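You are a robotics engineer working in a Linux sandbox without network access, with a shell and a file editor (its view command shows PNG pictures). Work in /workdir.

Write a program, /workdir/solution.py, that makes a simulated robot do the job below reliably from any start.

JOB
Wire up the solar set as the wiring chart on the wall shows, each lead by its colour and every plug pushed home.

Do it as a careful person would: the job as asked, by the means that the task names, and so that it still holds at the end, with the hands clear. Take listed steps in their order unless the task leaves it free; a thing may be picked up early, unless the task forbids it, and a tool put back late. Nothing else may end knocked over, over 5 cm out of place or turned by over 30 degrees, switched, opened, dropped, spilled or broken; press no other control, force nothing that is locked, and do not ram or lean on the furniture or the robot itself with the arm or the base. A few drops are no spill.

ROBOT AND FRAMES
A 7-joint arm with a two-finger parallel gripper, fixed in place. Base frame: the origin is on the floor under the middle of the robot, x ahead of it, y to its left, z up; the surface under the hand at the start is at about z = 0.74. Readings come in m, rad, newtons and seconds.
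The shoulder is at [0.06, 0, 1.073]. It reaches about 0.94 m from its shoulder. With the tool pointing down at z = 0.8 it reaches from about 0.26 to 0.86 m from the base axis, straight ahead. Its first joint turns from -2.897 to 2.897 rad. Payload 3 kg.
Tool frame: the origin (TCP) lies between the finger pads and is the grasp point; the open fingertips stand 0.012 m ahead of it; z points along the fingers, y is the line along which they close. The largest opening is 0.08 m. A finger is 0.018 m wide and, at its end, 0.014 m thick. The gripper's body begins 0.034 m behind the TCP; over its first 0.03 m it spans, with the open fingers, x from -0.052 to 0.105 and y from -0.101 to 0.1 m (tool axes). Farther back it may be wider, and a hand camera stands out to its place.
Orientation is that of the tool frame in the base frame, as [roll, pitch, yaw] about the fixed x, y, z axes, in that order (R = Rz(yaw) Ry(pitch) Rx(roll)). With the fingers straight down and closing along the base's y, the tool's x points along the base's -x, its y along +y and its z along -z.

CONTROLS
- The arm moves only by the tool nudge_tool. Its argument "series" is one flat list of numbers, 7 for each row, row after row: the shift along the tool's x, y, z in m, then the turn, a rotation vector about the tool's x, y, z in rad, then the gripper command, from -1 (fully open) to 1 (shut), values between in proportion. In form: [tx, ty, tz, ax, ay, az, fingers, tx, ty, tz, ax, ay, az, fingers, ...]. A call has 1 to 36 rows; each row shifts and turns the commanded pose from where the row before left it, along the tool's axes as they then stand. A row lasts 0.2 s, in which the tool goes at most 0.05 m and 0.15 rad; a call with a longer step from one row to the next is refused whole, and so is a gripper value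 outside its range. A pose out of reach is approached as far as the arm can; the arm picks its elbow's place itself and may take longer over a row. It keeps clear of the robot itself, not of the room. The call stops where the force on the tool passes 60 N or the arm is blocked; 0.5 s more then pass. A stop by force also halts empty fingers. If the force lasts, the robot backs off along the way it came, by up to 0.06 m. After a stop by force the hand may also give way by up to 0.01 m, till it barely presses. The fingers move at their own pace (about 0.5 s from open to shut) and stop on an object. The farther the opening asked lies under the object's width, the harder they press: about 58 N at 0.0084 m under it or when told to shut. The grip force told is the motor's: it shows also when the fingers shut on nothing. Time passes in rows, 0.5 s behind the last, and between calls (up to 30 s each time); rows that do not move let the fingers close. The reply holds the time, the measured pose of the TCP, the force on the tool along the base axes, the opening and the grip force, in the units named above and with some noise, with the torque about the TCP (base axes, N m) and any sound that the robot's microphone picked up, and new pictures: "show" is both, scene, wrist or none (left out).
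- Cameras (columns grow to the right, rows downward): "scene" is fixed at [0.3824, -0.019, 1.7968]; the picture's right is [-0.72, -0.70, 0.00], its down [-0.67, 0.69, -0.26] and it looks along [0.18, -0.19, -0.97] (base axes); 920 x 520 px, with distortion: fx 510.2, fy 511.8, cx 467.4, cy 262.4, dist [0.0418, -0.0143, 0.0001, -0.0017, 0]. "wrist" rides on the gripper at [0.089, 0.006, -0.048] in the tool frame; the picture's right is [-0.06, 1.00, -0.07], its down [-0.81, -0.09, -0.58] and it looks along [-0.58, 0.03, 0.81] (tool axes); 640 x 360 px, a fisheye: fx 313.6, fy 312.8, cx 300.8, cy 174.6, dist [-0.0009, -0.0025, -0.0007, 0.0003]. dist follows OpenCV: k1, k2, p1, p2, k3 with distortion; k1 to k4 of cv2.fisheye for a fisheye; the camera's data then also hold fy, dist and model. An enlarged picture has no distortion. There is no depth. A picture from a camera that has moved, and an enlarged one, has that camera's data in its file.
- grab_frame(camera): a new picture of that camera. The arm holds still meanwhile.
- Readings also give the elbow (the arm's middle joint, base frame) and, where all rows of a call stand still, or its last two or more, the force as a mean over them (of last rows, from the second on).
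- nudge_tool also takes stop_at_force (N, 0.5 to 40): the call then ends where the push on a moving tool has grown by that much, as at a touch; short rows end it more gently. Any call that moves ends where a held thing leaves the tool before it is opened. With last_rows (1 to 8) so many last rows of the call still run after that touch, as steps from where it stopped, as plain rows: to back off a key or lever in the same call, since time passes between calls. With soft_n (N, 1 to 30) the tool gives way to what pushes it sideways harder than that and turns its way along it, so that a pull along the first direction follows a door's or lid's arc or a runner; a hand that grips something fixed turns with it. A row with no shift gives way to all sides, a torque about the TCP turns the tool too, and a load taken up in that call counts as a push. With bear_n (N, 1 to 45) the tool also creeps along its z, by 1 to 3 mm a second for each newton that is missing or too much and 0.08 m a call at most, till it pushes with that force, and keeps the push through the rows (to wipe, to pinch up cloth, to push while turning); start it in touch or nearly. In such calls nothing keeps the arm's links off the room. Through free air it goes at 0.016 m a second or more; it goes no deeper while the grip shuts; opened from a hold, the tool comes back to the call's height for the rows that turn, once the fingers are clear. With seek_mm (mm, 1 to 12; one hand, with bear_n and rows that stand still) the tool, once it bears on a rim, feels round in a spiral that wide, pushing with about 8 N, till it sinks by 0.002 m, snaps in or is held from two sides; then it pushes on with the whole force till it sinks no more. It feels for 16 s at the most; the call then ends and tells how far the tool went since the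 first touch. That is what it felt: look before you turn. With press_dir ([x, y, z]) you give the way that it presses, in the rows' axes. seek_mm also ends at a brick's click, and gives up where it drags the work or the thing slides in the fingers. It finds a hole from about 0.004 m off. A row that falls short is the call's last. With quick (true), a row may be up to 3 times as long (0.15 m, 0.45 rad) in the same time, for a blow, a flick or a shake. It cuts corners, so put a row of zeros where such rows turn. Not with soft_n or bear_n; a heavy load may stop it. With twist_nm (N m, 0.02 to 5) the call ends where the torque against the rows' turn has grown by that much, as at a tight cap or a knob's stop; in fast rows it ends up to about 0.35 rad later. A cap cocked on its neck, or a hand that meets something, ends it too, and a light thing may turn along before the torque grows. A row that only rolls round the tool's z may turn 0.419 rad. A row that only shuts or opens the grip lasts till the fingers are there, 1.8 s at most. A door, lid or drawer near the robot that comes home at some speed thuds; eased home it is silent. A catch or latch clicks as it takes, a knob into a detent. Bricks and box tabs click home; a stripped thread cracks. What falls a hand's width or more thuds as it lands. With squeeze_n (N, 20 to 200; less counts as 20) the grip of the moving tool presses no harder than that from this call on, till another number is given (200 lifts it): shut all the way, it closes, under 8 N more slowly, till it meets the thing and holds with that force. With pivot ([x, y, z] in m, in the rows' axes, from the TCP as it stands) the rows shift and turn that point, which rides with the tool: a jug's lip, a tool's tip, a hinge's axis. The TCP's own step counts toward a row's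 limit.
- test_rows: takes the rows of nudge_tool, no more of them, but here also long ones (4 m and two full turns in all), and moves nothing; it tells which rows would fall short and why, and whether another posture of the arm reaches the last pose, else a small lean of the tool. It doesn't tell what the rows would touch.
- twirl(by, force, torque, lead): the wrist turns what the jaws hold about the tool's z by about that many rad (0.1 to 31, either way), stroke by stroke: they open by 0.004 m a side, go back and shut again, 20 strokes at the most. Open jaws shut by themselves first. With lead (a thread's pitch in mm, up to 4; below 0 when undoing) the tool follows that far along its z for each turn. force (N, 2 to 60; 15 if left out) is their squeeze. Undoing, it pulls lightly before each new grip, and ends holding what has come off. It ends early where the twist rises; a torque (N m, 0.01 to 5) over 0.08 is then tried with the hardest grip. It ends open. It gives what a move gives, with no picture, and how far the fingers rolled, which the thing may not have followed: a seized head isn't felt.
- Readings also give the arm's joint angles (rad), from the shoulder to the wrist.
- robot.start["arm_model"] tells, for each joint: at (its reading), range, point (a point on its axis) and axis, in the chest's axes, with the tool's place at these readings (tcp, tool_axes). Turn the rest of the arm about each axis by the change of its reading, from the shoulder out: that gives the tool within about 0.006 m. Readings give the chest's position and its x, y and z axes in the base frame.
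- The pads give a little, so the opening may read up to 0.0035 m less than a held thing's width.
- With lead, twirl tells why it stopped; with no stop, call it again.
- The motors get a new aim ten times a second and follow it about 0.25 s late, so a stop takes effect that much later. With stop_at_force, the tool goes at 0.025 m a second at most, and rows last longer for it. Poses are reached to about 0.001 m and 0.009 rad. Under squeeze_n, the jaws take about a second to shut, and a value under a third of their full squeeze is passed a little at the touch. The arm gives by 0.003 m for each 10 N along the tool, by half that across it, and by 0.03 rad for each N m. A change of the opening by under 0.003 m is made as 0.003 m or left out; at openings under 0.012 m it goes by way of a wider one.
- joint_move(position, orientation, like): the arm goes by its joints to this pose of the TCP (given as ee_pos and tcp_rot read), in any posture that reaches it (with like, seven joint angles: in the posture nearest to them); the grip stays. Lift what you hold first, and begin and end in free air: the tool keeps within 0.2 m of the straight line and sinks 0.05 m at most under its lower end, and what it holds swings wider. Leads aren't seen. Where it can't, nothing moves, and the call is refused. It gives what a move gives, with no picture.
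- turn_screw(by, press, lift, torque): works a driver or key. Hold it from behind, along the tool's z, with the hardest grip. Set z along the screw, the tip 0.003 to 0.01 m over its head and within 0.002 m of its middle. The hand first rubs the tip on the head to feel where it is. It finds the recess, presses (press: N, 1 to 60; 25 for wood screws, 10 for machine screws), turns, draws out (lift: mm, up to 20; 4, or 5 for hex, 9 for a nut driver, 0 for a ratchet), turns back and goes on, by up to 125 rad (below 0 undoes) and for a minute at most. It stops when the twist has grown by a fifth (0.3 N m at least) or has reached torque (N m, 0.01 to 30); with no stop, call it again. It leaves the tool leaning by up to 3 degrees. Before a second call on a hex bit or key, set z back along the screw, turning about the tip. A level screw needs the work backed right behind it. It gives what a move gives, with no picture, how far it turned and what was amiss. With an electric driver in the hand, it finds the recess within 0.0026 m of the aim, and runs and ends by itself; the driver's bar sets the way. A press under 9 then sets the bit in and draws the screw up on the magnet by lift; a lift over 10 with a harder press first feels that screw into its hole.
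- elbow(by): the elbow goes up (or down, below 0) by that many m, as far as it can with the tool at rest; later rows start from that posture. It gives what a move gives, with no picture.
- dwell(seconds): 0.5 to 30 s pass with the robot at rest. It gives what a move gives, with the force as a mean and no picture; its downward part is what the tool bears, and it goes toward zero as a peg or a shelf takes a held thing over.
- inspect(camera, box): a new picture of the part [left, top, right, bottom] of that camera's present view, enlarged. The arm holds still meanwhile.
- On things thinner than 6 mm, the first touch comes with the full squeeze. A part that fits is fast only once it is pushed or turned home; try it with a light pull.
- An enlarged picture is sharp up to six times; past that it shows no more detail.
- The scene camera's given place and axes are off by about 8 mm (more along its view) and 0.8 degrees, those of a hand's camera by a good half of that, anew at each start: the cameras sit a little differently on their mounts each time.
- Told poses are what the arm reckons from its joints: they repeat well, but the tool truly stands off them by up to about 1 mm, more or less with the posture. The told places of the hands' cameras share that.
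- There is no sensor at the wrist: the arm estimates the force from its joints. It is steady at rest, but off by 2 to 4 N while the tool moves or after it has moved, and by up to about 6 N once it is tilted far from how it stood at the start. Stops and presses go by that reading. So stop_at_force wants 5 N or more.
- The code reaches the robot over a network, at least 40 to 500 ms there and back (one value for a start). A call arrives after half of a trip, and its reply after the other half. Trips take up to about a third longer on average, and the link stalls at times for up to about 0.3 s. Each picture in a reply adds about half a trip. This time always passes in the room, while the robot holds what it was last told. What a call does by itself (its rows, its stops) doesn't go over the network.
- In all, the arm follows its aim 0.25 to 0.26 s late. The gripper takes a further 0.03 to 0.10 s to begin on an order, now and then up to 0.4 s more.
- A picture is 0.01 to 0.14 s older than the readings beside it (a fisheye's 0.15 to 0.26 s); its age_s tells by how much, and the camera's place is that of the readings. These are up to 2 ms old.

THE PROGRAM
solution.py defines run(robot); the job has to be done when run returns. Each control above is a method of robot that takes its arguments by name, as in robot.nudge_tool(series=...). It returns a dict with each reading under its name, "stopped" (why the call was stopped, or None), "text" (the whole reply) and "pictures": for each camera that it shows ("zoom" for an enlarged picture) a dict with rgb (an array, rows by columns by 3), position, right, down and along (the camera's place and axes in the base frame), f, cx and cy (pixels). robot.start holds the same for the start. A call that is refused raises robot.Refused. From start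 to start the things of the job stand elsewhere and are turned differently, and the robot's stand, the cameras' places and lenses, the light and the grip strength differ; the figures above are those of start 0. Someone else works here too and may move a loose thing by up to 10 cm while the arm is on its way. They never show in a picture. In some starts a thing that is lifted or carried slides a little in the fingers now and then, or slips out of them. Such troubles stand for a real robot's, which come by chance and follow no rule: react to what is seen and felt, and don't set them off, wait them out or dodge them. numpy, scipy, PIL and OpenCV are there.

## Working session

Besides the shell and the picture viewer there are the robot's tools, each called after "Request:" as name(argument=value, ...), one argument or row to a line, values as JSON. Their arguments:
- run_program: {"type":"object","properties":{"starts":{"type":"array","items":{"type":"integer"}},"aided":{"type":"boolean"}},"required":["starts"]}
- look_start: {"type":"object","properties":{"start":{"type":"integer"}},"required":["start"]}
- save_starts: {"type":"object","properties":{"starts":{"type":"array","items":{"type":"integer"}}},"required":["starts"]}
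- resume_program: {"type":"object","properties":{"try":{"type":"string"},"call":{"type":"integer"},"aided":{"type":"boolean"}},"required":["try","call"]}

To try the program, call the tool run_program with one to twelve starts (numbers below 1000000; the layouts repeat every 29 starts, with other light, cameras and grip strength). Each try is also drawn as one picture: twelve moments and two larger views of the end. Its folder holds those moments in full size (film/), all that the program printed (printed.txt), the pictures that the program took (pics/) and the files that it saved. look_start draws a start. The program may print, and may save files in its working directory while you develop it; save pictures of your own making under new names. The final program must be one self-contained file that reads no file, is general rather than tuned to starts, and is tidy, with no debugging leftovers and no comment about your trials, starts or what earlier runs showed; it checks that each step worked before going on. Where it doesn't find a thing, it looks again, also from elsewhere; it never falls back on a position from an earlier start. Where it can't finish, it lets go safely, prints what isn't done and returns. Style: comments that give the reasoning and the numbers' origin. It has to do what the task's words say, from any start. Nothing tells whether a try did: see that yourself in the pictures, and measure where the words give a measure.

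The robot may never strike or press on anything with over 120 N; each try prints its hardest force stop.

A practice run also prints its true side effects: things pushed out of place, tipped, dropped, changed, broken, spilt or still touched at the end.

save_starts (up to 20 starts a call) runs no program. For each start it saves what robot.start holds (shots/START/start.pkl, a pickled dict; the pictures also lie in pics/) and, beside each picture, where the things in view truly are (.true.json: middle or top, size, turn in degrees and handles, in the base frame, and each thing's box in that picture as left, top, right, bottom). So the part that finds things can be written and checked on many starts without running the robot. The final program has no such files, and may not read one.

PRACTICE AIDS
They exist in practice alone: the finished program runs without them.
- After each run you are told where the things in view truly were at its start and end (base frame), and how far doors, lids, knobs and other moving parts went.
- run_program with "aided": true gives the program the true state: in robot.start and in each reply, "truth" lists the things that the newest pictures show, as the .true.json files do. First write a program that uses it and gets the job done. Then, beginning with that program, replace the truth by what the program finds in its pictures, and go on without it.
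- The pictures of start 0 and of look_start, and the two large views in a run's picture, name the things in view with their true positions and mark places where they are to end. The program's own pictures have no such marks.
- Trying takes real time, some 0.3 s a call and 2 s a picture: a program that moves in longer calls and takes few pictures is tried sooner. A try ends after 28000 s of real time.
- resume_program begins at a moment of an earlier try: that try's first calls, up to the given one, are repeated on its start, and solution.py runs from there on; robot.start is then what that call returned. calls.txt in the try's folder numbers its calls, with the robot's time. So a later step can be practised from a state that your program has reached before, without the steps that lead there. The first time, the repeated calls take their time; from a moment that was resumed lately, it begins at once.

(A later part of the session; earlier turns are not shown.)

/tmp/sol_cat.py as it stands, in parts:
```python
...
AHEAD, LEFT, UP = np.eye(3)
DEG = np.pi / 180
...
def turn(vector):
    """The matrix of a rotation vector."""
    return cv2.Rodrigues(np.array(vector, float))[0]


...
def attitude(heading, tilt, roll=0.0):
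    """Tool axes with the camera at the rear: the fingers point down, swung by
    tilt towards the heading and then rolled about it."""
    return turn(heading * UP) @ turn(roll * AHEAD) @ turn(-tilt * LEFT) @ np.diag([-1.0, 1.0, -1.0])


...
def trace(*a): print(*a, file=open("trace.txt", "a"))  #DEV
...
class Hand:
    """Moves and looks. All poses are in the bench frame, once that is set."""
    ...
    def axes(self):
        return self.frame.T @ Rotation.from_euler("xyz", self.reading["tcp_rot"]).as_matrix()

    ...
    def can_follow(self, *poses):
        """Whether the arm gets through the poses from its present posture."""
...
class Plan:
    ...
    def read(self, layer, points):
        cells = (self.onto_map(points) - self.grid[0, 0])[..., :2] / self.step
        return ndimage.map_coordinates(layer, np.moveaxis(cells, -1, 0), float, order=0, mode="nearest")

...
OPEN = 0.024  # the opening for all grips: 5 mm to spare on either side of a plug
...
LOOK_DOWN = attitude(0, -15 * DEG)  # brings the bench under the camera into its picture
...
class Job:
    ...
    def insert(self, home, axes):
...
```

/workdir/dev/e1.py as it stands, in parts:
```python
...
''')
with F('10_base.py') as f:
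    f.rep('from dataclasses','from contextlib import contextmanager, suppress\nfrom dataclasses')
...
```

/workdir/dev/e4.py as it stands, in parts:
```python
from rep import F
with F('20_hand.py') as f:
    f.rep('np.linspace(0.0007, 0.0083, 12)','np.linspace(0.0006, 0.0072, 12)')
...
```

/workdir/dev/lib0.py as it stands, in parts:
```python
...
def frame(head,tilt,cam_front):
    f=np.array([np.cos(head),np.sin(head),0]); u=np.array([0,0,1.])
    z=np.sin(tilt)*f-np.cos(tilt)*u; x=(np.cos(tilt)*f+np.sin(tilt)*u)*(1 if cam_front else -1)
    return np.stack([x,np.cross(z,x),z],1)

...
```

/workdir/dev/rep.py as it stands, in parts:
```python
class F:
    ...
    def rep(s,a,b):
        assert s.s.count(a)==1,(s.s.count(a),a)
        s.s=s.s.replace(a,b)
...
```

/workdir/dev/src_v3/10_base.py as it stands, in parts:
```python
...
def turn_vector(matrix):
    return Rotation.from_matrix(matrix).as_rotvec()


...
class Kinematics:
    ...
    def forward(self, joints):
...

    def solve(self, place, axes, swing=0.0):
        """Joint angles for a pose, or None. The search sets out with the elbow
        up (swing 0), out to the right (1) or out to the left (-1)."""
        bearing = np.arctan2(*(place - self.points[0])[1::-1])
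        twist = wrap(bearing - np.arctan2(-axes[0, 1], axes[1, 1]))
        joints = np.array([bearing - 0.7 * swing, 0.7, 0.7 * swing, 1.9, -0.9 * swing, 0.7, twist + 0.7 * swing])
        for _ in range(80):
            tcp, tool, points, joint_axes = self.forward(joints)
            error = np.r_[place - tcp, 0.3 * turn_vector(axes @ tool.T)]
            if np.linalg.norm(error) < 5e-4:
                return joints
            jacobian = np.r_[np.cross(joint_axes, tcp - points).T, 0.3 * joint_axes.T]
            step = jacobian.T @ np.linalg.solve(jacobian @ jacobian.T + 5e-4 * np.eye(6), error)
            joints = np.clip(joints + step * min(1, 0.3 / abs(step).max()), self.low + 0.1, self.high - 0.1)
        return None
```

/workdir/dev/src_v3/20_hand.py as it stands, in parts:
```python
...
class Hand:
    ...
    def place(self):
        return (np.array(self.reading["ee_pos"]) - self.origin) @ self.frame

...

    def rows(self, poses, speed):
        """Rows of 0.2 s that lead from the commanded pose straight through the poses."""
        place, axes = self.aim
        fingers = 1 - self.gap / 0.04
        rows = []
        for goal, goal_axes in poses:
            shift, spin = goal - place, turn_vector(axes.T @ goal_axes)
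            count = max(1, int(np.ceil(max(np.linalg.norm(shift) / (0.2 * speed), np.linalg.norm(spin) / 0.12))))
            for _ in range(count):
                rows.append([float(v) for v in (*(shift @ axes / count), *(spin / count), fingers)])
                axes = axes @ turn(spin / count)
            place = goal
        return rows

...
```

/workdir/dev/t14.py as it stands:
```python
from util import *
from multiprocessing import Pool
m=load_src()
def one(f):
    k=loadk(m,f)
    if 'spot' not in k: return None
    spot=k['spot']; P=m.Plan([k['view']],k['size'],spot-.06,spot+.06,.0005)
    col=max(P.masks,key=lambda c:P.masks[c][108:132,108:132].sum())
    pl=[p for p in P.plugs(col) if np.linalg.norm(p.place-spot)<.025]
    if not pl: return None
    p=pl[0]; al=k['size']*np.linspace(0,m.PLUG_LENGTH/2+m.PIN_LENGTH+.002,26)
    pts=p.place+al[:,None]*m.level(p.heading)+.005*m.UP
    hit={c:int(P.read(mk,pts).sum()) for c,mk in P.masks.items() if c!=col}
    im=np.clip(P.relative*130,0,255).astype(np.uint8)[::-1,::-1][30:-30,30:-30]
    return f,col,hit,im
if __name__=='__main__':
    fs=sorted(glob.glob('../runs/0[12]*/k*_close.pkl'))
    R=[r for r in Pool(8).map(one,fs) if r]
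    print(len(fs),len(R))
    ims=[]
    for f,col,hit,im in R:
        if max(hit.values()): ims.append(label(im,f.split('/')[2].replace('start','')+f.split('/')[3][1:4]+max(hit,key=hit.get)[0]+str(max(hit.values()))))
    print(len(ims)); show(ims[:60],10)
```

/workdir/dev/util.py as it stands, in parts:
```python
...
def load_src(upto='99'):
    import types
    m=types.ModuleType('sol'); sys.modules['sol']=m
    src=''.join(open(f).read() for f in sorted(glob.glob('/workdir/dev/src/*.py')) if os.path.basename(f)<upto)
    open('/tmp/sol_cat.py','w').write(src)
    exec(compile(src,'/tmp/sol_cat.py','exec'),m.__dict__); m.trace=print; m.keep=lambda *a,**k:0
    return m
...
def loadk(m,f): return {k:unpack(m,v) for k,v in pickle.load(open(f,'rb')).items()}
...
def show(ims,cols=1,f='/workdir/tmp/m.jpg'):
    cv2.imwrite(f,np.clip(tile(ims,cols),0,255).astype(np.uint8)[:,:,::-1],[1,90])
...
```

View /workdir/tmp/m.jpg

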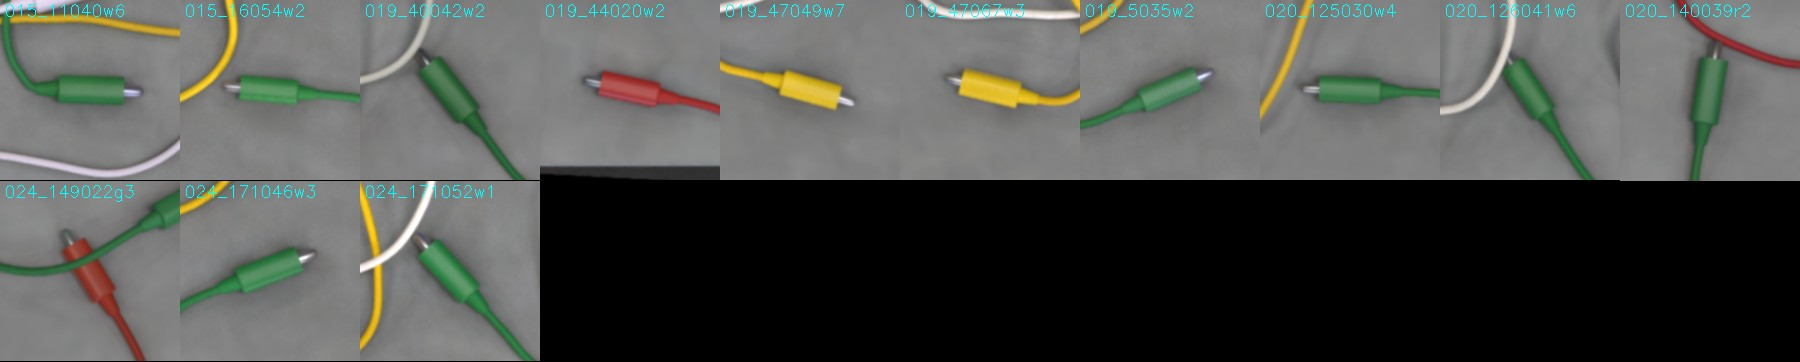

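```bash
cd /workdir/dev; sed -i 's/m.PLUG_LENGTH\/2+m.PIN_LENGTH+.002,26/m.PLUG_LENGTH\/2+m.PIN_LENGTH,24/; s/hit={c:int(P.read(mk,pts).sum())/hit={c:min(int(P.read(mk,pts+s*m.level(p.heading+np.pi\/2)).sum()) for s in (-.004,.004))/' t14.py; OMP_NUM_THREADS=1 python3 t14.py; cd ../runs; grep -n "" 024_start162/calls.txt | sed -n '1,6p' | cut -c1-250; awk '$0 ~ /11[89][0-9]\.|120[0-9]\./' 024_start162/calls.txt | cut -c1-200 | head -30
```

```text
425 425
3
1:1 0.8 s nudge_tool
2:2 5.4 s joint_move
3:3 6.5 s nudge_tool
4:4 8.9 s nudge_tool
5:5 9.9 s nudge_tool
6:6 10.1 s grab_frame
672 1182.4 s nudge_tool
673 1182.6 s test_rows
674 1184.4 s nudge_tool
675 1187.2 s nudge_tool
676 1189.2 s nudge_tool
677 1190.0 s nudge_tool
678 1190.9 s nudge_tool
679 1191.8 s nudge_tool
680 1192.8 s nudge_tool
681 1198.9 s nudge_tool
682 1202.6 s nudge_tool
683 1203.8 s nudge_tool
684 1203.9 s test_rows
685 1208.2 s nudge_tool
686 1209.2 s nudge_tool
687 1209.3 s inspect
```

```bash
cd /workdir; cat > solution.py <<'E'
def run(robot):
    def pr(r): print({k:r.get(k) for k in ("time_s","ee_pos","contact_force","opening","grip_force","stopped")})
    pr(robot.start)
    robot.inspect(camera="wrist",box=[200,200,420,359])
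    f=1-0.003/0.04
    pr(robot.nudge_tool(series=[0,0,0,0,0,0,f]*2))
    robot.inspect(camera="wrist",box=[200,200,420,359])
    pr(robot.nudge_tool(series=[0,0,0,0,0,0,f]*2))
E
```

```text
(no output)
```

Request:
resume_program(
  try="024_start162",
  call=678,
)

```text
start 162: the program ran to its end; ended at 1194 s after 4 calls; force stops 0; side effects: solar green lead b is still touched; solar yellow lead is still touched; picture: runs/025_start162/film.png
truly, at the start (base frame, m): 
truly, at the end (base frame, m): yellow lead middle [0.339, 0.431, 0.755]; yellow plug middle [0.332, 0.619, 0.782], turned -45.0 degrees; yellow plug middle [0.517, 0.429, 0.781], turned -45.0 degrees; red lead middle [0.605, 0.161, 0.755]; red plug middle [0.794, 0.148, 0.782], turned -45.0 degrees; red plug middle [0.608, 0.338, 0.782], turned -46.0 degrees; white lead middle [0.431, 0.395, 0.764]; white plug middle [0.439, 0.508, 0.782], turned -46.0 degrees; white plug middle [0.548, 0.399, 0.782], turned -45.0 degrees; green lead middle [0.536, 0.269, 0.761]; green plug middle [0.685, 0.259, 0.782], turned -46.0 degrees; green plug middle [0.456, 0.384, 0.749], turned -24.0 degrees
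{'time_s': 1190.9, 'ee_pos': [0.4534, 0.3812, 0.7634], 'contact_force': [2.7, 1.1, 2.5], 'opening': 0.0245, 'grip_force': 0.3, 'stopped': None}
{'time_s': 1192.4, 'ee_pos': [0.4545, 0.3809, 0.7635], 'contact_force': [3.5, 1.0, 3.8], 'opening': 0.0115, 'grip_force': 36.2, 'stopped': None}
{'time_s': 1193.6, 'ee_pos': [0.4544, 0.3809, 0.7635], 'contact_force': [3.7, 0.6, 4.2], 'opening': 0.0115, 'grip_force': 36.0, 'stopped': None}
```

```bash
cd /workdir; cat runs/024*/trace.txt | grep "tug grip" | awk '{print $(NF-1), $NF}' | sort | awk '{printf "%s:%s ",$1,$2}'; cat > solution.py <<'E'
def run(robot):
    def pr(r): print({k:r.get(k) for k in ("time_s","ee_pos","contact_force","opening","grip_force","stopped")})
    f=1-0.003/0.04
    pr(robot.nudge_tool(series=[0,0,0,0,0,0,f]*2,squeeze_n=20))
    pr(robot.nudge_tool(series=[0,0,0,0,0,0,f]*2))
    pr(robot.nudge_tool(series=[0,0,0,0,0,0,0.4]*2))
    pr(robot.nudge_tool(series=[0,0,0,0,0,0,1]*2,squeeze_n=200))
    pr(robot.nudge_tool(series=[0,0,0,0,0,0,0.4]*2,squeeze_n=200))
E
python3 - <<'E'
import sys; sys.path.insert(0,'/workdir/dev')
from util import *
show([cv2.resize(cv2.imread(f)[:,:,::-1],None,fx=.6,fy=.6) for f in sorted(glob.glob('/workdir/runs/025_start162/pics/*zoom*.png'))],2)
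E
```

```text
0.002:0.1 0.0026:42.2 0.0029:0.1 0.0029:32.6 0.0029:34.3 0.0031:38.3 0.0034:6.7 0.0035:0.1 0.0035:3.3 0.0035:4.2 0.0035:4.3 0.0035:4.5 0.0035:4.6 0.0035:5.6 0.0035:5.8 0.0035:5.9 0.0035:5.9 0.0035:6.3 0.0035:6.8 0.0035:7.5 0.0035:7.6 0.0036:2.5 0.0036:3.3 0.0036:3.4 0.0036:3.5 0.0036:3.8 0.0036:3.8 0.0036:3.9 0.0036:3.9 0.0036:4.1 0.0036:4.2 0.0036:4.2 0.0036:4.8 0.0036:5.0 0.0036:5.3 0.0036:5.5 0.0036:5.6 0.0036:6.1 0.0037:2.3 0.0037:3.8 0.0037:4.0 0.0037:5.8 0.0038:2.8 0.0038:2.9 0.0038:3.5 0.0038:3.5 0.0038:3.5 0.0039:0.1 0.0039:1.5 0.0039:4.3 0.0047:22.7 0.0055:0.1 0.0059:21.2 0.006:22.3 0.006:22.5 0.006:25.0 0.0062:20.9 0.0106:39.8 0.0106:39.8 0.0109:39.6 0.0109:40.2 0.0109:41.8 0.0109:42.0 0.0109:47.8 0.0111:27.5 0.0112:41.2 0.0113:26.5 0.0113:29.1 0.0114:27.0 0.0115:19.7 0.0115:20.6 0.0115:37.9 0.0115:40.4 0.0115:41.2 0.0116:28.2 0.0116:57.5 0.0117:28.5 0.0117:28.8 0.0117:57.4 0.0118:19.1 0.0118:29.6 0.0118:34.7 0.0118:34.7 0.0118:35.3 0.0118:35.4 0.0118:37.0 0.0118:37.1 0.0118:38.1 0.0118:38.1 0.0118:40.4 0.0118:40.7 0.0119:52.1 0.0119:59.1 0.012:29.2 0.012:43.6 0.0122:36.8 0.0123:40.9 0.0123:49.8 0.0123:50.2 0.0123:57.7 0.0123:58.0 0.0123:60.5 0.0125:38.1 0.0127:39.4 0.0127:39.4 0.0127:40.6 
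```

Request:
resume_program(
  try="024_start162",
  call=678,
)

```text
start 162: the program ran to its end; ended at 1197 s after 5 calls; force stops 0; side effects: solar yellow lead is still touched; picture: runs/026_start162/film.png
truly, at the start (base frame, m): 
truly, at the end (base frame, m): yellow lead middle [0.346, 0.428, 0.755]; yellow plug middle [0.332, 0.619, 0.782], turned -45.0 degrees; yellow plug middle [0.517, 0.429, 0.781], turned -45.0 degrees; red lead middle [0.605, 0.16, 0.756]; red plug middle [0.794, 0.148, 0.782], turned -45.0 degrees; red plug middle [0.608, 0.338, 0.782], turned -46.0 degrees; white lead middle [0.432, 0.396, 0.763]; white plug middle [0.439, 0.508, 0.782], turned -46.0 degrees; white plug middle [0.548, 0.399, 0.782], turned -45.0 degrees; green lead middle [0.538, 0.264, 0.76]; green plug middle [0.685, 0.259, 0.782], turned -46.0 degrees; green plug middle [0.452, 0.383, 0.75], turned -8.0 degrees
{'time_s': 1192.5, 'ee_pos': [0.4536, 0.3807, 0.7634], 'contact_force': [2.9, -0.8, 4.9], 'opening': 0.0118, 'grip_force': 17.5, 'stopped': None}
{'time_s': 1193.6, 'ee_pos': [0.4536, 0.3807, 0.7634], 'contact_force': [3.1, -0.8, 4.8], 'opening': 0.0118, 'grip_force': 17.3, 'stopped': None}
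{'time_s': 1194.8, 'ee_pos': [0.4536, 0.3808, 0.7624], 'contact_force': [1.7, -1.4, 2.0], 'opening': 0.0238, 'grip_force': 0.1, 'stopped': None}
{'time_s': 1196.0, 'ee_pos': [0.4538, 0.3808, 0.7629], 'contact_force': [3.2, -0.9, 2.1], 'opening': 0.0113, 'grip_force': 42.2, 'stopped': None}
{'time_s': 1197.3, 'ee_pos': [0.4537, 0.381, 0.7633], 'contact_force': [1.7, -0.1, 0.2], 'opening': 0.0242, 'grip_force': 0.0, 'stopped': None}
```

View /workdir/tmp/m.jpg

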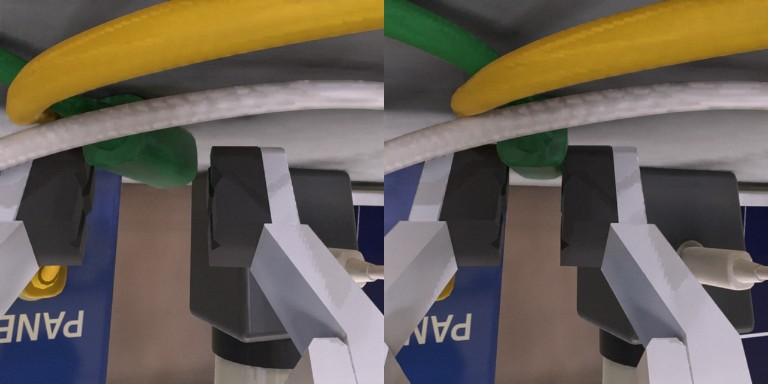

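```bash
cd /workdir; for s in 146 163 172 153 157; do echo $s $(awk '{ if ($4=="test_rows") n++; else { if (n>=6) printf "%d(%s) ", $1-n-1, $2; n=0 } }' runs/024_start$s/calls.txt); done; grep -h -B2 -A12 "^move.*reach" runs/024_start172/trace.txt | cut -c1-330 | sed -n 1,50p
```

```text
146 273(416.7) 283(423.4) 293(429.5) 303(435.0) 312(442.4) 322(446.5) 332(450.7) 342(455.0)
163 360(629.4) 370(635.6) 380(642.8) 390(649.3) 399(654.0) 409(658.2) 419(661.9) 429(665.6)
172 384(786.9) 394(799.8) 404(810.7)
153
157
  grip [-2.4 -2.   0.6] open -1.5 roll 0 [0.771, 0.511, 0.058, 2.271, 1.82, 0.23, -2.347]
    push snap 10 [ 0.8 -0.4  0.8] -10.0:0/0 -8.3:0/1 -6.7:2/1 -5.3:4/1 -4.6:7/1 -3.1:10/0 -1.0:9/0 0.8:10/1
move: None ['out of reach, approached as far as the arm can: row 6 (row 6: joint 5, 6 at its end (1 is at the shoulder); short by 0.011 m and 0.0 rad)'] [-0.379, 0.136, 1.243, 2.053, 2.855, -0.567, -2.887]

== k31 t=463 Y.Y..R.R out [1, 0, 2, 1] g(-50,130,-49,0.15) g(-200,7,-59,0.11) w(-28,-21,-19,0.07) w(-92,-194,-21,0.08)
tug white end [-0.028 -0.021] index 7 spot [-0.06  -0.009] goal [-0.14  0.09] [ 5.  5. 10. 30.] avoid [6]
clear
  tug grip [-0.064  -0.0106  0.0164] 0.0036 5.6
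  tug end 0.0036 5.9

== k33 t=514 Y.Y..R.R out [0, 0, 1, 1] g(-50,131,-49,0.16) g(-199,7,-59,0.10) w(-107,109,31,0.06) w(-84,-168,-32,0.07)
plug_in white [-0.1073  0.1092] 32 -> 1
  close [(array([-0.7,  0.6]), 1, 0.04)]
  grip [-1.4  0.6  0.7] open -0.9 roll 0 [0.97, 0.485, -0.058, 2.316, 2.026, 0.244, -2.409]
    push snap 22 [ 0.3 -0.2 -0.5] -10.2:0/0 -7.9:0/0 -6.6:1/1 -5.2:3/1 -4.6:7/2 -4.3:10/0 -3.2:15/1 -2.6:19/1 -2.3:22/0 0.3:20/1
--
test_rows: would fall short: row 1, 2 (row 1: joint 3, 6 at its end (1 is at the shoulder); short by 0.039 m and 0.175 rad; another posture of the arm reaches the last pose) [-2.615, -0.857, 2.688, 1.7, -1.808, -0.572, 1.51]
test_rows: would fall short: row 1, 2 (row 1: joint 3, 6, 7 at its end (1 is at the shoulder); short by 0.06 m and 0.227 rad; another posture of the arm reaches the last pose) [-2.615, -0.857, 2.688, 1.7, -1.808, -0.572, 1.51]
move: None ['out of reach, approached as far as the arm can: row 3 (row 3: joint 3, 6 at its end (1 is at the shoulder); short by 0.035 m and 0.0 rad)'] [-2.768, -0.412, 2.852, 1.904, -2.339, -0.569, 1.864]
test_rows: would fall short: row 2 (row 2: joint 3, 6 at its end (1 is at the shoulder); short by 0.102 m and 0.0 rad; another posture of the arm reaches the last pose) [-2.768, -0.412, 2.852, 1.904, -2.339, -0.569, 1.864]
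test_rows: would fall short: row 2 (row 2: joint 1, 3, 6 at its end (1 is at the shoulder); short by 0.012 m and 0.035 rad; another posture of the arm reaches the last pose) [-2.768, -0.412, 2.852, 1.904, -2.339, -0.569, 1.864]
test_rows: would fall short: row 2 (row 2: joint 3, 6 at its end (1 is at the shoulder); short by 0.106 m and 0.332 rad; another posture of the arm reaches the last pose) [-2.768, -0.412, 2.852, 1.904, -2.339, -0.569, 1.864]
test_rows: would fall short: row 2 (row 2: joint 1, 3, 6 at its end (1 is at the shoulder); short by 0.076 m and 0.0 rad; another posture of the arm reaches the last pose) [-2.768, -0.412, 2.852, 1.904, -2.339, -0.569, 1.864]
test_rows: would fall short: row 1, 2 (row 1: joint 1, 3 at its end (1 is at the shoulder); short by 0.04 m and 0.244 rad; another posture of the arm reaches the last pose) [-2.768, -0.412, 2.852, 1.904, -2.339, -0.569, 1.864]
test_rows: would fall short: row 1, 2 (row 1: joint 3, 6 at its end (1 is at the shoulder); short by 0.057 m and 0.332 rad; another posture of the arm reaches the last pose) [-2.768, -0.412, 2.852, 1.904, -2.339, -0.569, 1.864]
move: None ['out of reach, approached as far as the arm can: row 1 (row 1: joint 1, 3, 6 at its end (1 is at the shoulder); short by 0.005 m and 0.0 rad)'] [-2.827, -0.23, 2.848, 2.089, -2.384, -0.572, 1.822]
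test_rows: would fall short: row 2 (row 2: joint 1, 3, 6 at its end (1 is at the shoulder); short by 0.068 m and 0.017 rad; another posture of the arm reaches the last pose) [-2.827, -0.23, 2.848, 2.089, -2.384, -0.572, 1.822]
test_rows: would fall short: row 2 (row 2: joint 1, 6 at its end (1 is at the shoulder); short by 0.017 m and 0.087 rad; another posture of the arm reaches the last pose) [-2.827, -0.23, 2.848, 2.089, -2.384, -0.572, 1.822]
test_rows: would fall short: row 2 (row 2: joint 1, 3, 6 at its end (1 is at the shoulder); short by 0.074 m and 0.332 rad; another posture of the arm reaches the last pose) [-2.827, -0.23, 2.848, 2.089, -2.384, -0.572, 1.822]
test_rows: would fall short: row 2 (row 2: joint 1, 6 at its end (1 is at the shoulder); short by 0.059 m and 0.017 rad; another posture of the arm reaches the last pose) [-2.827, -0.23, 2.848, 2.089, -2.384, -0.572, 1.822]
test_rows: would fall short: row 1, 2 (row 1: joint 1, 3, 6 at its end (1 is at the shoulder); short by 0.055 m and 0.314 rad; another posture of the arm reaches the last pose) [-2.827, -0.23, 2.848, 2.089, -2.384, -0.572, 1.822]
test_rows: would fall short: row 1, 2 (row 1: joint 1, 3, 6 at its end (1 is at the shoulder); short by 0.056 m and 0.332 rad; another posture of the arm reaches the last pose) [-2.827, -0.23, 2.848, 2.089, -2.384, -0.572, 1.822]
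move: None ['out of reach, approached as far as the arm can: row 1 (row 1: joint 1, 6 at its end (1 is at the shoulder); short by 0.021 m and 0.017 rad)'] [-2.726, -0.072, 2.66, 2.258, -2.4, -0.576, 1.726]
test_rows: would fall short: row 2 (row 2: joint 1, 6 at its end (1 is at the shoulder); short by 0.05 m and 0.017 rad; another posture of the arm reaches the last pose) [-2.726, -0.072, 2.66, 2.258, -2.4, -0.576, 1.726]

== k49 t=831 YWYW.RGR out [1, 5, 1, 6, 2, 0, 2] g(-83,76,41,0.11)
tug green end [-0.084  0.077] index 1h spot [-0.088  0.074] goal [-0.125  0.   ] [41. 41. 10. -6.] avoid []
  tug grip [-0.0916  0.0718  0.0215] 0.0116 57.5
  SETBACK stopped in row 4: the force on the tool changed by as much as was asked; the commanded pose now lies on the row's line, as far along as the tool got [-0.1184  0.0106  0.0792] [ 4.0731  3.0083 -2.5   ] 0.0116
  CAUGHT True False [-0.1163  0.0113  0.112 ] [ 5.9325  3.047  -5.2   ]

== k52 t=898 YWYW.RGR out [1, 4, 2, 7, 1, 0, 1] g(-105,9,24,0.11)
tug green end [-0.106  0.009] index 5 spot [-0.128 -0.001] goal [-0.17 -0.02] [30. 30. 10. 40.] avoid []
  tug grip [-0.13   -0.0029  0.016 ] 0.006 25.0
  tug end 0.006 24.6
```

```bash
cd /workdir/dev; cat > mkprobe.py <<'E'
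from util import *
m=load_src(); FR={}
for r in sys.argv[1:]:
    k=loadk(m,sorted(glob.glob(f'../runs/{r}/k*_over.pkl'))[0]); FR[r]=(k['origin'].tolist(),k['frame'].tolist())
s=''.join(open(f).read() for f in sorted(glob.glob('src/*.py')))
s+=f'''
def run(robot):
    t=robot.start["time_s"]
    robot.start=dict(robot.start); robot.start["pictures"]=robot.grab_frame(camera="wrist")["pictures"]
    robot.start.setdefault("arm_model",{pickle.load(open('../shots/0/start.pkl','rb'))['arm_model']!r})
    FR={list(FR.values())!r}
    o,f=FR[0 if t<500 else 1 if t<700 else 2]
    hand=Hand(robot); hand.origin=np.array(o); hand.frame=np.array(f); hand.aim=hand.place,hand.axes; hand.gap=OPEN
    (x,y,z),axes=hand.aim; hd=np.arctan2(-axes[0,1],axes[1,1])
    print(hand.place,hd/DEG,hand.reading["joint angles"],(hand.kinematics.points[0]-hand.origin)@hand.frame)
    A=dict(same=axes,m20=axes@turn(-20*DEG*LEFT),p20=axes@turn(20*DEG*LEFT),down=attitude(0,0),look=LOOK_DOWN)
    H={{f"{{n}},{{b}},{{h}}":(np.array([x-b,y,h]),A[n]) for n in ("same","m20","p20") for b,h in ((0,.12),(0,.08),(.06,.12))}}
    T={{f"{{n}},{{w}}":(np.array(p),A[n]) for n in A for w,p in (("up",[min(x,-.12),y,.3]),("mid",[-.16,y/2,.3]))}}
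    for a,h in H.items():
        print(a, [b for b,t in T.items() if hand.can_follow(h,t)] if hand.can_follow(h) else None)
'''
open('../solution.py','w').write(s)
E
python3 mkprobe.py 024_start146 024_start163 024_start172
```

```text
(no output)
```

Request:
resume_program(
  try="024_start146",
  call=273,
)

```text
start 146: the program ran to its end; ended at 410 s after 20 calls; force stops 0; side effects: the hand isn't clear of solar yellow lead a; picture: runs/027_start146/film.png
truly, at the start (base frame, m): yellow lead middle [0.025, 0.398, 0.745]; yellow plug middle [-0.16, 0.474, 0.75], turned 0.0 degrees; yellow plug middle [0.173, 0.543, 0.75], turned 32.0 degrees; red lead middle [0.387, 0.449, 0.746]; red plug middle [0.552, 0.568, 0.75], turned -1.0 degrees; red plug middle [0.227, 0.576, 0.75], turned -2.0 degrees; white lead middle [0.373, 0.408, 0.748]; white plug middle [0.291, 0.515, 0.75], turned 1.0 degrees; white plug middle [0.485, 0.464, 0.75], turned -18.0 degrees; green lead middle [-0.001, 0.472, 0.746]; green plug middle [0.125, 0.493, 0.75], turned -25.0 degrees; green plug middle [-0.08, 0.597, 0.75], turned -1.0 degrees
truly, at the end (base frame, m): yellow lead middle [0.006, 0.426, 0.751]; yellow plug middle [-0.159, 0.475, 0.75], turned 4.0 degrees; yellow plug middle [0.147, 0.618, 0.784], turned 1.0 degrees; red lead middle [0.404, 0.493, 0.758]; red plug middle [0.545, 0.627, 0.784], turned 1.0 degrees; red plug middle [0.283, 0.621, 0.784], turned 1.0 degrees; white lead middle [0.412, 0.419, 0.747]; white plug middle [0.346, 0.523, 0.75], turned -7.0 degrees; white plug middle [0.488, 0.489, 0.75], turned 7.0 degrees; green lead middle [-0.034, 0.48, 0.746]; green plug middle [0.09, 0.512, 0.75], turned -27.0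 degrees; green plug middle [-0.08, 0.597, 0.75], turned -25.0 degrees; camping cup middle [-0.332, 0.459, 0.777], turned 47.0 degrees; camping bowl middle [-0.352, 0.574, 0.766], turned -42.0 degrees; camping cup middle [-0.397, 0.391, 0.777], turned 52.0 degrees; camping cup middle [-0.379, 0.302, 0.777], turned -50.0 degrees
[-0.1697  0.3304  0.0231] 0.23548495567736594 [1.922, 0.611, 0.208, 2.512, 0.689, -0.532, -0.227] [-0.633   0.1693  0.3311]
same,0,0.12 None
same,0,0.08 ['m20,mid']
same,0.06,0.12 None
m20,0,0.12 None
m20,0,0.08 None
m20,0.06,0.12 None
p20,0,0.12 None
p20,0,0.08 None
p20,0.06,0.12 None
```

Request:
resume_program(
  try="024_start163",
  call=360,
)

```text
start 163: the program ran to its end; ended at 630 s after 60 calls; force stops 0; side effects: solar yellow lead b is still touched; solar green lead a is still touched; picture: runs/028_start163/film.png
truly, at the start (base frame, m): yellow lead middle [0.636, 0.387, 0.744]; yellow plug middle [0.5, 0.447, 0.748], turned -42.0 degrees; yellow plug middle [0.815, 0.356, 0.748], turned 8.0 degrees; red lead middle [0.586, 0.034, 0.74]; red plug middle [0.755, -0.043, 0.748], turned -43.0 degrees; red plug middle [0.549, 0.286, 0.748], turned -16.0 degrees; white lead middle [0.569, 0.196, 0.745]; white plug middle [0.64, 0.315, 0.748], turned -74.0 degrees; white plug middle [0.655, 0.131, 0.748], turned -88.0 degrees; green lead middle [0.396, 0.351, 0.745]; green plug middle [0.499, 0.295, 0.748], turned -59.0 degrees; green plug middle [0.435, 0.482, 0.748], turned -56.0 degrees
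truly, at the end (base frame, m): yellow lead middle [0.433, 0.364, 0.752]; yellow plug middle [0.428, 0.559, 0.78], turned -47.0 degrees; yellow plug middle [0.532, 0.288, 0.748], turned 145.0 degrees; red lead middle [0.695, 0.088, 0.757]; red plug middle [0.882, 0.08, 0.781], turned -47.0 degrees; red plug middle [0.699, 0.273, 0.781], turned -46.0 degrees; white lead middle [0.569, 0.196, 0.745]; white plug middle [0.639, 0.314, 0.748], turned -75.0 degrees; green lead middle [0.395, 0.351, 0.745]; green plug middle [0.495, 0.296, 0.748], turned -57.0 degrees; green plug middle [0.434, 0.482, 0.748], turned -57.0 degrees
[-0.1254  0.0604  0.0203] 46.93211466223899 [0.12, 0.918, 0.213, 1.642, -2.531, -0.56, 1.288] [-0.6658  0.1776  0.3312]
same,0,0.12 None
same,0,0.08 []
same,0.06,0.12 []
m20,0,0.12 []
m20,0,0.08 []
m20,0.06,0.12 []
p20,0,0.12 None
p20,0,0.08 None
p20,0.06,0.12 None
```

Request:
resume_program(
  try="024_start172",
  call=384,
)

```text
start 172: the program ran to its end; ended at 800 s after 40 calls; force stops 0; side effects: the hand isn't clear of solar green lead a; picture: runs/029_start172/film.png
truly, at the start (base frame, m): yellow lead middle [0.266, 0.352, 0.753]; yellow plug middle [0.138, 0.528, 0.756], turned -7.0 degrees; yellow plug middle [0.444, 0.426, 0.756], turned -11.0 degrees; red lead middle [0.521, 0.048, 0.748]; red plug middle [0.709, -0.024, 0.756], turned -64.0 degrees; red plug middle [0.559, 0.237, 0.756], turned -46.0 degrees; white lead middle [0.499, 0.222, 0.753]; white plug middle [0.536, 0.34, 0.756], turned -66.0 degrees; white plug middle [0.613, 0.172, 0.756], turned -66.0 degrees; green lead middle [0.331, 0.355, 0.754]; green plug middle [0.405, 0.234, 0.756], turned -118.0 degrees; green plug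 middle [0.413, 0.434, 0.756], turned -104.0 degrees
truly, at the end (base frame, m): yellow lead middle [0.312, 0.405, 0.763]; yellow plug middle [0.302, 0.599, 0.789], turned -45.0 degrees; yellow plug middle [0.488, 0.41, 0.789], turned -45.0 degrees; red lead middle [0.572, 0.146, 0.764]; red plug middle [0.764, 0.127, 0.789], turned -45.0 degrees; red plug middle [0.579, 0.316, 0.789], turned -45.0 degrees; white lead middle [0.4, 0.373, 0.781]; white plug middle [0.41, 0.488, 0.79], turned -46.0 degrees; white plug middle [0.517, 0.378, 0.79], turned -46.0 degrees; green lead middle [0.513, 0.245, 0.774]; green plug middle [0.656, 0.238, 0.79], turned -45.0 degrees; green plug middle [0.429, 0.37, 0.759], turned -5.0 degrees
[-0.0315 -0.1743  0.0501] 0.019939070240562812 [-2.615, -0.857, 2.688, 1.7, -1.808, -0.572, 1.51] [-0.6081  0.0725  0.3239]
same,0,0.12 ['m20,mid']
same,0,0.08 ['m20,mid']
same,0.06,0.12 ['m20,mid']
m20,0,0.12 None
m20,0,0.08 None
m20,0.06,0.12 None
p20,0,0.12 None
p20,0,0.08 None
p20,0.06,0.12 None
```

```bash
cd /workdir/dev; cat > e.py <<'E'
from rep import F
with F('10_base.py') as f:
    f.rep('''    def solve(self, place''','''    def carried(self, joints, place):
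        """The tool's axes once shoulder and elbow alone have brought it to a place."""
        joints = np.array(joints, float)
        for _ in range(10):
            tcp, tool, points, joint_axes = self.forward(joints)
            joints[:4] += 0.5 * (place - tcp) @ np.linalg.pinv(np.cross(joint_axes, tcp - points)[:4])
        return tool

    def solve(self, place''')
with F('20_hand.py') as f:
    f.rep('''    def rows(self''','''    def stiff_wristed(self, place):
        """The pose at a place if the hand gets there without turning its wrist."""
        return place, self.frame.T @ self.kinematics.carried(self.reading["joint angles"], self.origin + self.frame @ place)

    def rows(self''')
E
python3 e.py
python3 - <<'E'
s=open('mkprobe.py').read()
i=s.index('    A=dict('); j=s.index('    for a,h in')
s=s[:i]+'''    A=dict(same=lambda p:(np.array(p),axes),st=lambda p:hand.stiff_wristed(np.array(p)))
    H={{f"{{n}},{{b}},{{h}}":A[n]([x-b,y,h]) for n in A for b,h in ((0,.12),(0,.08),(.06,.12))}}
    T={{f"{{n}},{{w}}":A[n](p) for n in A for w,p in (("up",[min(x,-.12),y,.3]),("mid",[-.16,y/2,.3]),("0",[-.12,0,.3]))}}
    print([(b,(turn_vector(t[1]@axes.T)/DEG).round()) for b,t in (*H.items(),*T.items()) if b[1]=="t"])
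'''+s[j:]
open('mkprobe.py','w').write(s)
E
python3 mkprobe.py 024_start146 024_start163 024_start172
```

```text
(no output)
```

Request:
resume_program(
  try="024_start146",
  call=273,
)

```text
start 146: the program ran to its end; ended at 411 s after 25 calls; force stops 0; side effects: the hand isn't clear of solar yellow lead a; picture: runs/030_start146/film.png
truly, at the start (base frame, m): yellow lead middle [0.025, 0.398, 0.745]; yellow plug middle [-0.16, 0.474, 0.75], turned 0.0 degrees; yellow plug middle [0.173, 0.543, 0.75], turned 32.0 degrees; red lead middle [0.387, 0.449, 0.746]; red plug middle [0.552, 0.568, 0.75], turned -1.0 degrees; red plug middle [0.227, 0.576, 0.75], turned -2.0 degrees; white lead middle [0.373, 0.408, 0.748]; white plug middle [0.291, 0.515, 0.75], turned 1.0 degrees; white plug middle [0.485, 0.464, 0.75], turned -18.0 degrees; green lead middle [-0.001, 0.472, 0.746]; green plug middle [0.125, 0.493, 0.75], turned -25.0 degrees; green plug middle [-0.08, 0.597, 0.75], turned -1.0 degrees
truly, at the end (base frame, m): yellow lead middle [0.006, 0.426, 0.751]; yellow plug middle [-0.159, 0.475, 0.75], turned 4.0 degrees; yellow plug middle [0.147, 0.618, 0.784], turned 1.0 degrees; red lead middle [0.404, 0.493, 0.758]; red plug middle [0.545, 0.627, 0.784], turned 1.0 degrees; red plug middle [0.283, 0.621, 0.784], turned 1.0 degrees; white lead middle [0.412, 0.419, 0.747]; white plug middle [0.346, 0.523, 0.75], turned -7.0 degrees; white plug middle [0.488, 0.489, 0.75], turned 7.0 degrees; green lead middle [-0.034, 0.48, 0.746]; green plug middle [0.09, 0.512, 0.75], turned -27.0 degrees; green plug middle [-0.08, 0.597, 0.75], turned -25.0 degrees; camping cup middle [-0.332, 0.459, 0.777], turned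 47.0 degrees; camping bowl middle [-0.352, 0.574, 0.766], turned -42.0 degrees; camping cup middle [-0.397, 0.391, 0.777], turned 52.0 degrees; camping cup middle [-0.379, 0.302, 0.777], turned -50.0 degrees
[-0.1697  0.3304  0.0231] 0.23548495567736594 [1.922, 0.611, 0.208, 2.512, 0.689, -0.532, -0.227] [-0.633   0.1693  0.3311]
[('st,0,0.12', array([ 1., -8.,  2.])), ('st,0,0.08', array([ 1., -4.,  1.])), ('st,0.06,0.12', array([-1., -5.,  7.])), ('st,up', array([  6., -26.,   3.])), ('st,mid', array([  2., -26., -16.])), ('st,0', array([ -1., -28., -35.]))]
same,0,0.12 None
same,0,0.08 ['same,0', 'st,mid', 'st,0']
same,0.06,0.12 None
st,0,0.12 ['same,0', 'st,mid', 'st,0']
st,0,0.08 ['same,0', 'st,mid', 'st,0']
st,0.06,0.12 None
```

Request:
resume_program(
  try="024_start163",
  call=360,
)

```text
start 163: the program ran to its end; ended at 628 s after 37 calls; force stops 0; side effects: solar yellow lead b is still touched; solar green lead a is still touched; picture: runs/031_start163/film.png
truly, at the start (base frame, m): yellow lead middle [0.636, 0.387, 0.744]; yellow plug middle [0.5, 0.447, 0.748], turned -42.0 degrees; yellow plug middle [0.815, 0.356, 0.748], turned 8.0 degrees; red lead middle [0.586, 0.034, 0.74]; red plug middle [0.755, -0.043, 0.748], turned -43.0 degrees; red plug middle [0.549, 0.286, 0.748], turned -16.0 degrees; white lead middle [0.569, 0.196, 0.745]; white plug middle [0.64, 0.315, 0.748], turned -74.0 degrees; white plug middle [0.655, 0.131, 0.748], turned -88.0 degrees; green lead middle [0.396, 0.351, 0.745]; green plug middle [0.499, 0.295, 0.748], turned -59.0 degrees; green plug middle [0.435, 0.482, 0.748], turned -56.0 degrees
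truly, at the end (base frame, m): yellow lead middle [0.433, 0.364, 0.752]; yellow plug middle [0.428, 0.559, 0.78], turned -47.0 degrees; yellow plug middle [0.532, 0.288, 0.748], turned 145.0 degrees; red lead middle [0.695, 0.088, 0.757]; red plug middle [0.882, 0.08, 0.781], turned -47.0 degrees; red plug middle [0.699, 0.273, 0.781], turned -46.0 degrees; white lead middle [0.569, 0.196, 0.745]; white plug middle [0.639, 0.314, 0.748], turned -75.0 degrees; green lead middle [0.395, 0.351, 0.745]; green plug middle [0.495, 0.296, 0.748], turned -57.0 degrees; green plug middle [0.434, 0.482, 0.748], turned -57.0 degrees
[-0.1254  0.0604  0.0203] 46.93211466223899 [0.12, 0.918, 0.213, 1.642, -2.531, -0.56, 1.288] [-0.6658  0.1776  0.3312]
[('st,0,0.12', array([-4., -5.,  1.])), ('st,0,0.08', array([-2., -3.,  1.])), ('st,0.06,0.12', array([-3., -0., -1.])), ('st,up', array([-16., -19.,   3.])), ('st,mid', array([-17., -16.,  -1.])), ('st,0', array([-17., -19.,  -3.]))]
same,0,0.12 None
same,0,0.08 ['st,up', 'st,mid', 'st,0']
same,0.06,0.12 ['st,up', 'st,mid', 'st,0']
st,0,0.12 ['st,up', 'st,mid', 'st,0']
st,0,0.08 ['st,up', 'st,mid', 'st,0']
st,0.06,0.12 ['st,up', 'st,mid', 'st,0']
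```

Request:
resume_program(
  try="024_start172",
  call=384,
)

```text
start 172: the program ran to its end; ended at 802 s after 43 calls; force stops 0; side effects: the hand isn't clear of solar green lead a; picture: runs/032_start172/film.png
truly, at the start (base frame, m): yellow lead middle [0.266, 0.352, 0.753]; yellow plug middle [0.138, 0.528, 0.756], turned -7.0 degrees; yellow plug middle [0.444, 0.426, 0.756], turned -11.0 degrees; red lead middle [0.521, 0.048, 0.748]; red plug middle [0.709, -0.024, 0.756], turned -64.0 degrees; red plug middle [0.559, 0.237, 0.756], turned -46.0 degrees; white lead middle [0.499, 0.222, 0.753]; white plug middle [0.536, 0.34, 0.756], turned -66.0 degrees; white plug middle [0.613, 0.172, 0.756], turned -66.0 degrees; green lead middle [0.331, 0.355, 0.754]; green plug middle [0.405, 0.234, 0.756], turned -118.0 degrees; green plug middle [0.413, 0.434, 0.756], turned -104.0 degrees
truly, at the end (base frame, m): yellow lead middle [0.312, 0.405, 0.763]; yellow plug middle [0.302, 0.599, 0.789], turned -45.0 degrees; yellow plug middle [0.488, 0.41, 0.789], turned -45.0 degrees; red lead middle [0.572, 0.146, 0.764]; red plug middle [0.764, 0.127, 0.789], turned -45.0 degrees; red plug middle [0.579, 0.316, 0.789], turned -45.0 degrees; white lead middle [0.4, 0.373, 0.781]; white plug middle [0.41, 0.488, 0.79], turned -46.0 degrees; white plug middle [0.517, 0.378, 0.79], turned -46.0 degrees; green lead middle [0.513, 0.245, 0.774]; green plug middle [0.656, 0.238, 0.79], turned -45.0 degrees; green plug middle [0.429, 0.37, 0.759], turned -5.0 degrees
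[-0.0315 -0.1743  0.0501] 0.019939070240562812 [-2.615, -0.857, 2.688, 1.7, -1.808, -0.572, 1.51] [-0.6081  0.0725  0.3239]
[('st,0,0.12', array([ 0., -5., -2.])), ('st,0,0.08', array([ 0., -2., -1.])), ('st,0.06,0.12', array([ 4., -1., -7.])), ('st,up', array([  6., -18., -12.])), ('st,mid', array([ 13., -17.,  -9.])), ('st,0', array([ 13., -16.,   3.]))]
same,0,0.12 ['st,up', 'st,mid', 'st,0']
same,0,0.08 ['st,up', 'st,mid', 'st,0']
same,0.06,0.12 ['st,up', 'st,mid', 'st,0']
st,0,0.12 ['st,up', 'st,mid', 'st,0']
st,0,0.08 ['st,up', 'st,mid', 'st,0']
st,0.06,0.12 ['st,up', 'st,mid', 'st,0']
```

```bash
cd /workdir/dev; cat > t15.py <<'E'
from util import *
import re
rows=[]
for d in sorted(glob.glob('../runs/019*')+glob.glob('../runs/020*')+glob.glob('../runs/024*')):
    k=pickle.load(open(sorted(glob.glob(d+'/k*_over.pkl'))[0],'rb')); sh=((np.array([.06,0,1.07])-k['origin'])@k['frame'])[:2]
    for b in open(d+'/trace.txt').read().split('\n== ')[1:]:
        g=re.search(r'plug_in \w+ \[(.*?)\] (\S+) -> (\d)',b)
        if g:
            p=np.array(g[1].split(),float); v=p-sh
            rows.append((np.linalg.norm(v),d[-8:],b.split()[0],int(g[2])-int(np.degrees(np.arctan2(v[1],v[0]))),g[3],b.count('swing'),b.count('move: None'),'SETBACK' in b))
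rows.sort()
for r in rows:
    if r[0]<.5 or r[5] or r[6]: print('%.3f'%r[0],*r[1:])
print(np.histogram([r[0] for r in rows],np.arange(.4,.9,.05)))
E
python3 t15.py
```

```text
0.397 start171 k45 -49 6 1 0 False
0.413 start172 k43 -52 6 0 3 False
0.418 start157 k15 75 5 0 0 False
0.421 start128 k14 75 5 0 0 False
0.437 start171 k33 72 1 0 0 False
0.438 start162 k67 -32 6 0 0 False
0.441 start146 k54 -50 6 3 0 True
0.441 9_start1 k36 -22 6 0 2 True
0.445 start170 k85 51 1 0 0 False
0.448 start162 k21 47 5 0 0 False
0.450 start145 k17 -44 0 0 0 False
0.450 start162 k37 -29 2 0 0 False
0.453 start136 k15 5 2 0 0 False
0.455 start138 k23 -53 0 0 0 False
0.457 start172 k54 50 4 0 0 False
0.458 start157 k51 -41 6 0 2 True
0.458 9_start4 k11 -7 0 0 1 True
0.459 start149 k11 -7 0 3 0 False
0.461 start128 k36 -40 6 0 2 True
0.462 start166 k55 -42 6 0 0 False
0.462 start129 k35 75 1 0 0 False
0.463 start138 k35 33 6 0 0 False
0.467 start137 k40 38 1 0 0 False
0.469 start162 k53 36 1 0 0 True
0.471 start129 k23 3 2 0 0 False
0.473 start149 k31 28 1 0 0 False
0.473 9_start4 k38 27 1 0 0 False
0.475 start170 k48 4 6 0 0 False
0.475 start170 k55 49 4 0 0 False
0.476 start166 k17 27 2 0 0 False
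0.477 start137 k12 29 2 0 0 False
0.478 start136 k40 -48 3 0 0 False
0.480 start136 k27 -61 6 0 0 False
0.481 start130 k32 -26 6 0 0 False
0.482 start128 k28 65 1 0 0 False
0.482 start171 k51 63 4 0 0 False
0.485 start145 k51 32 3 0 0 False
0.485 start136 k18 26 5 0 0 False
0.486 start123 k37 54 1 0 0 False
0.488 start162 k75 45 4 0 0 False
0.492 _start44 k34 -20 6 0 0 False
0.496 _start44 k19 101 5 0 0 False
0.496 start135 k40 -34 6 0 0 False
0.496 start146 k38 -23 0 0 0 False
0.497 9_start3 k33 -45 6 3 0 True
0.498 _start47 k66 82 0 0 0 False
0.498 start146 k70 52 4 0 0 False
0.498 _start57 k25 -20 6 0 0 False
0.523 start172 k27 35 2 0 1 False
0.547 start146 k46 43 1 0 1 False
0.548 9_start2 k35 47 1 0 2 True
0.585 start153 k43 70 1 0 2 True
(array([10, 37, 68, 65, 56, 30, 18,  9,  1]), array([0.4 , 0.45, 0.5 , 0.55, 0.6 , 0.65, 0.7 , 0.75, 0.8 , 0.85]))
```

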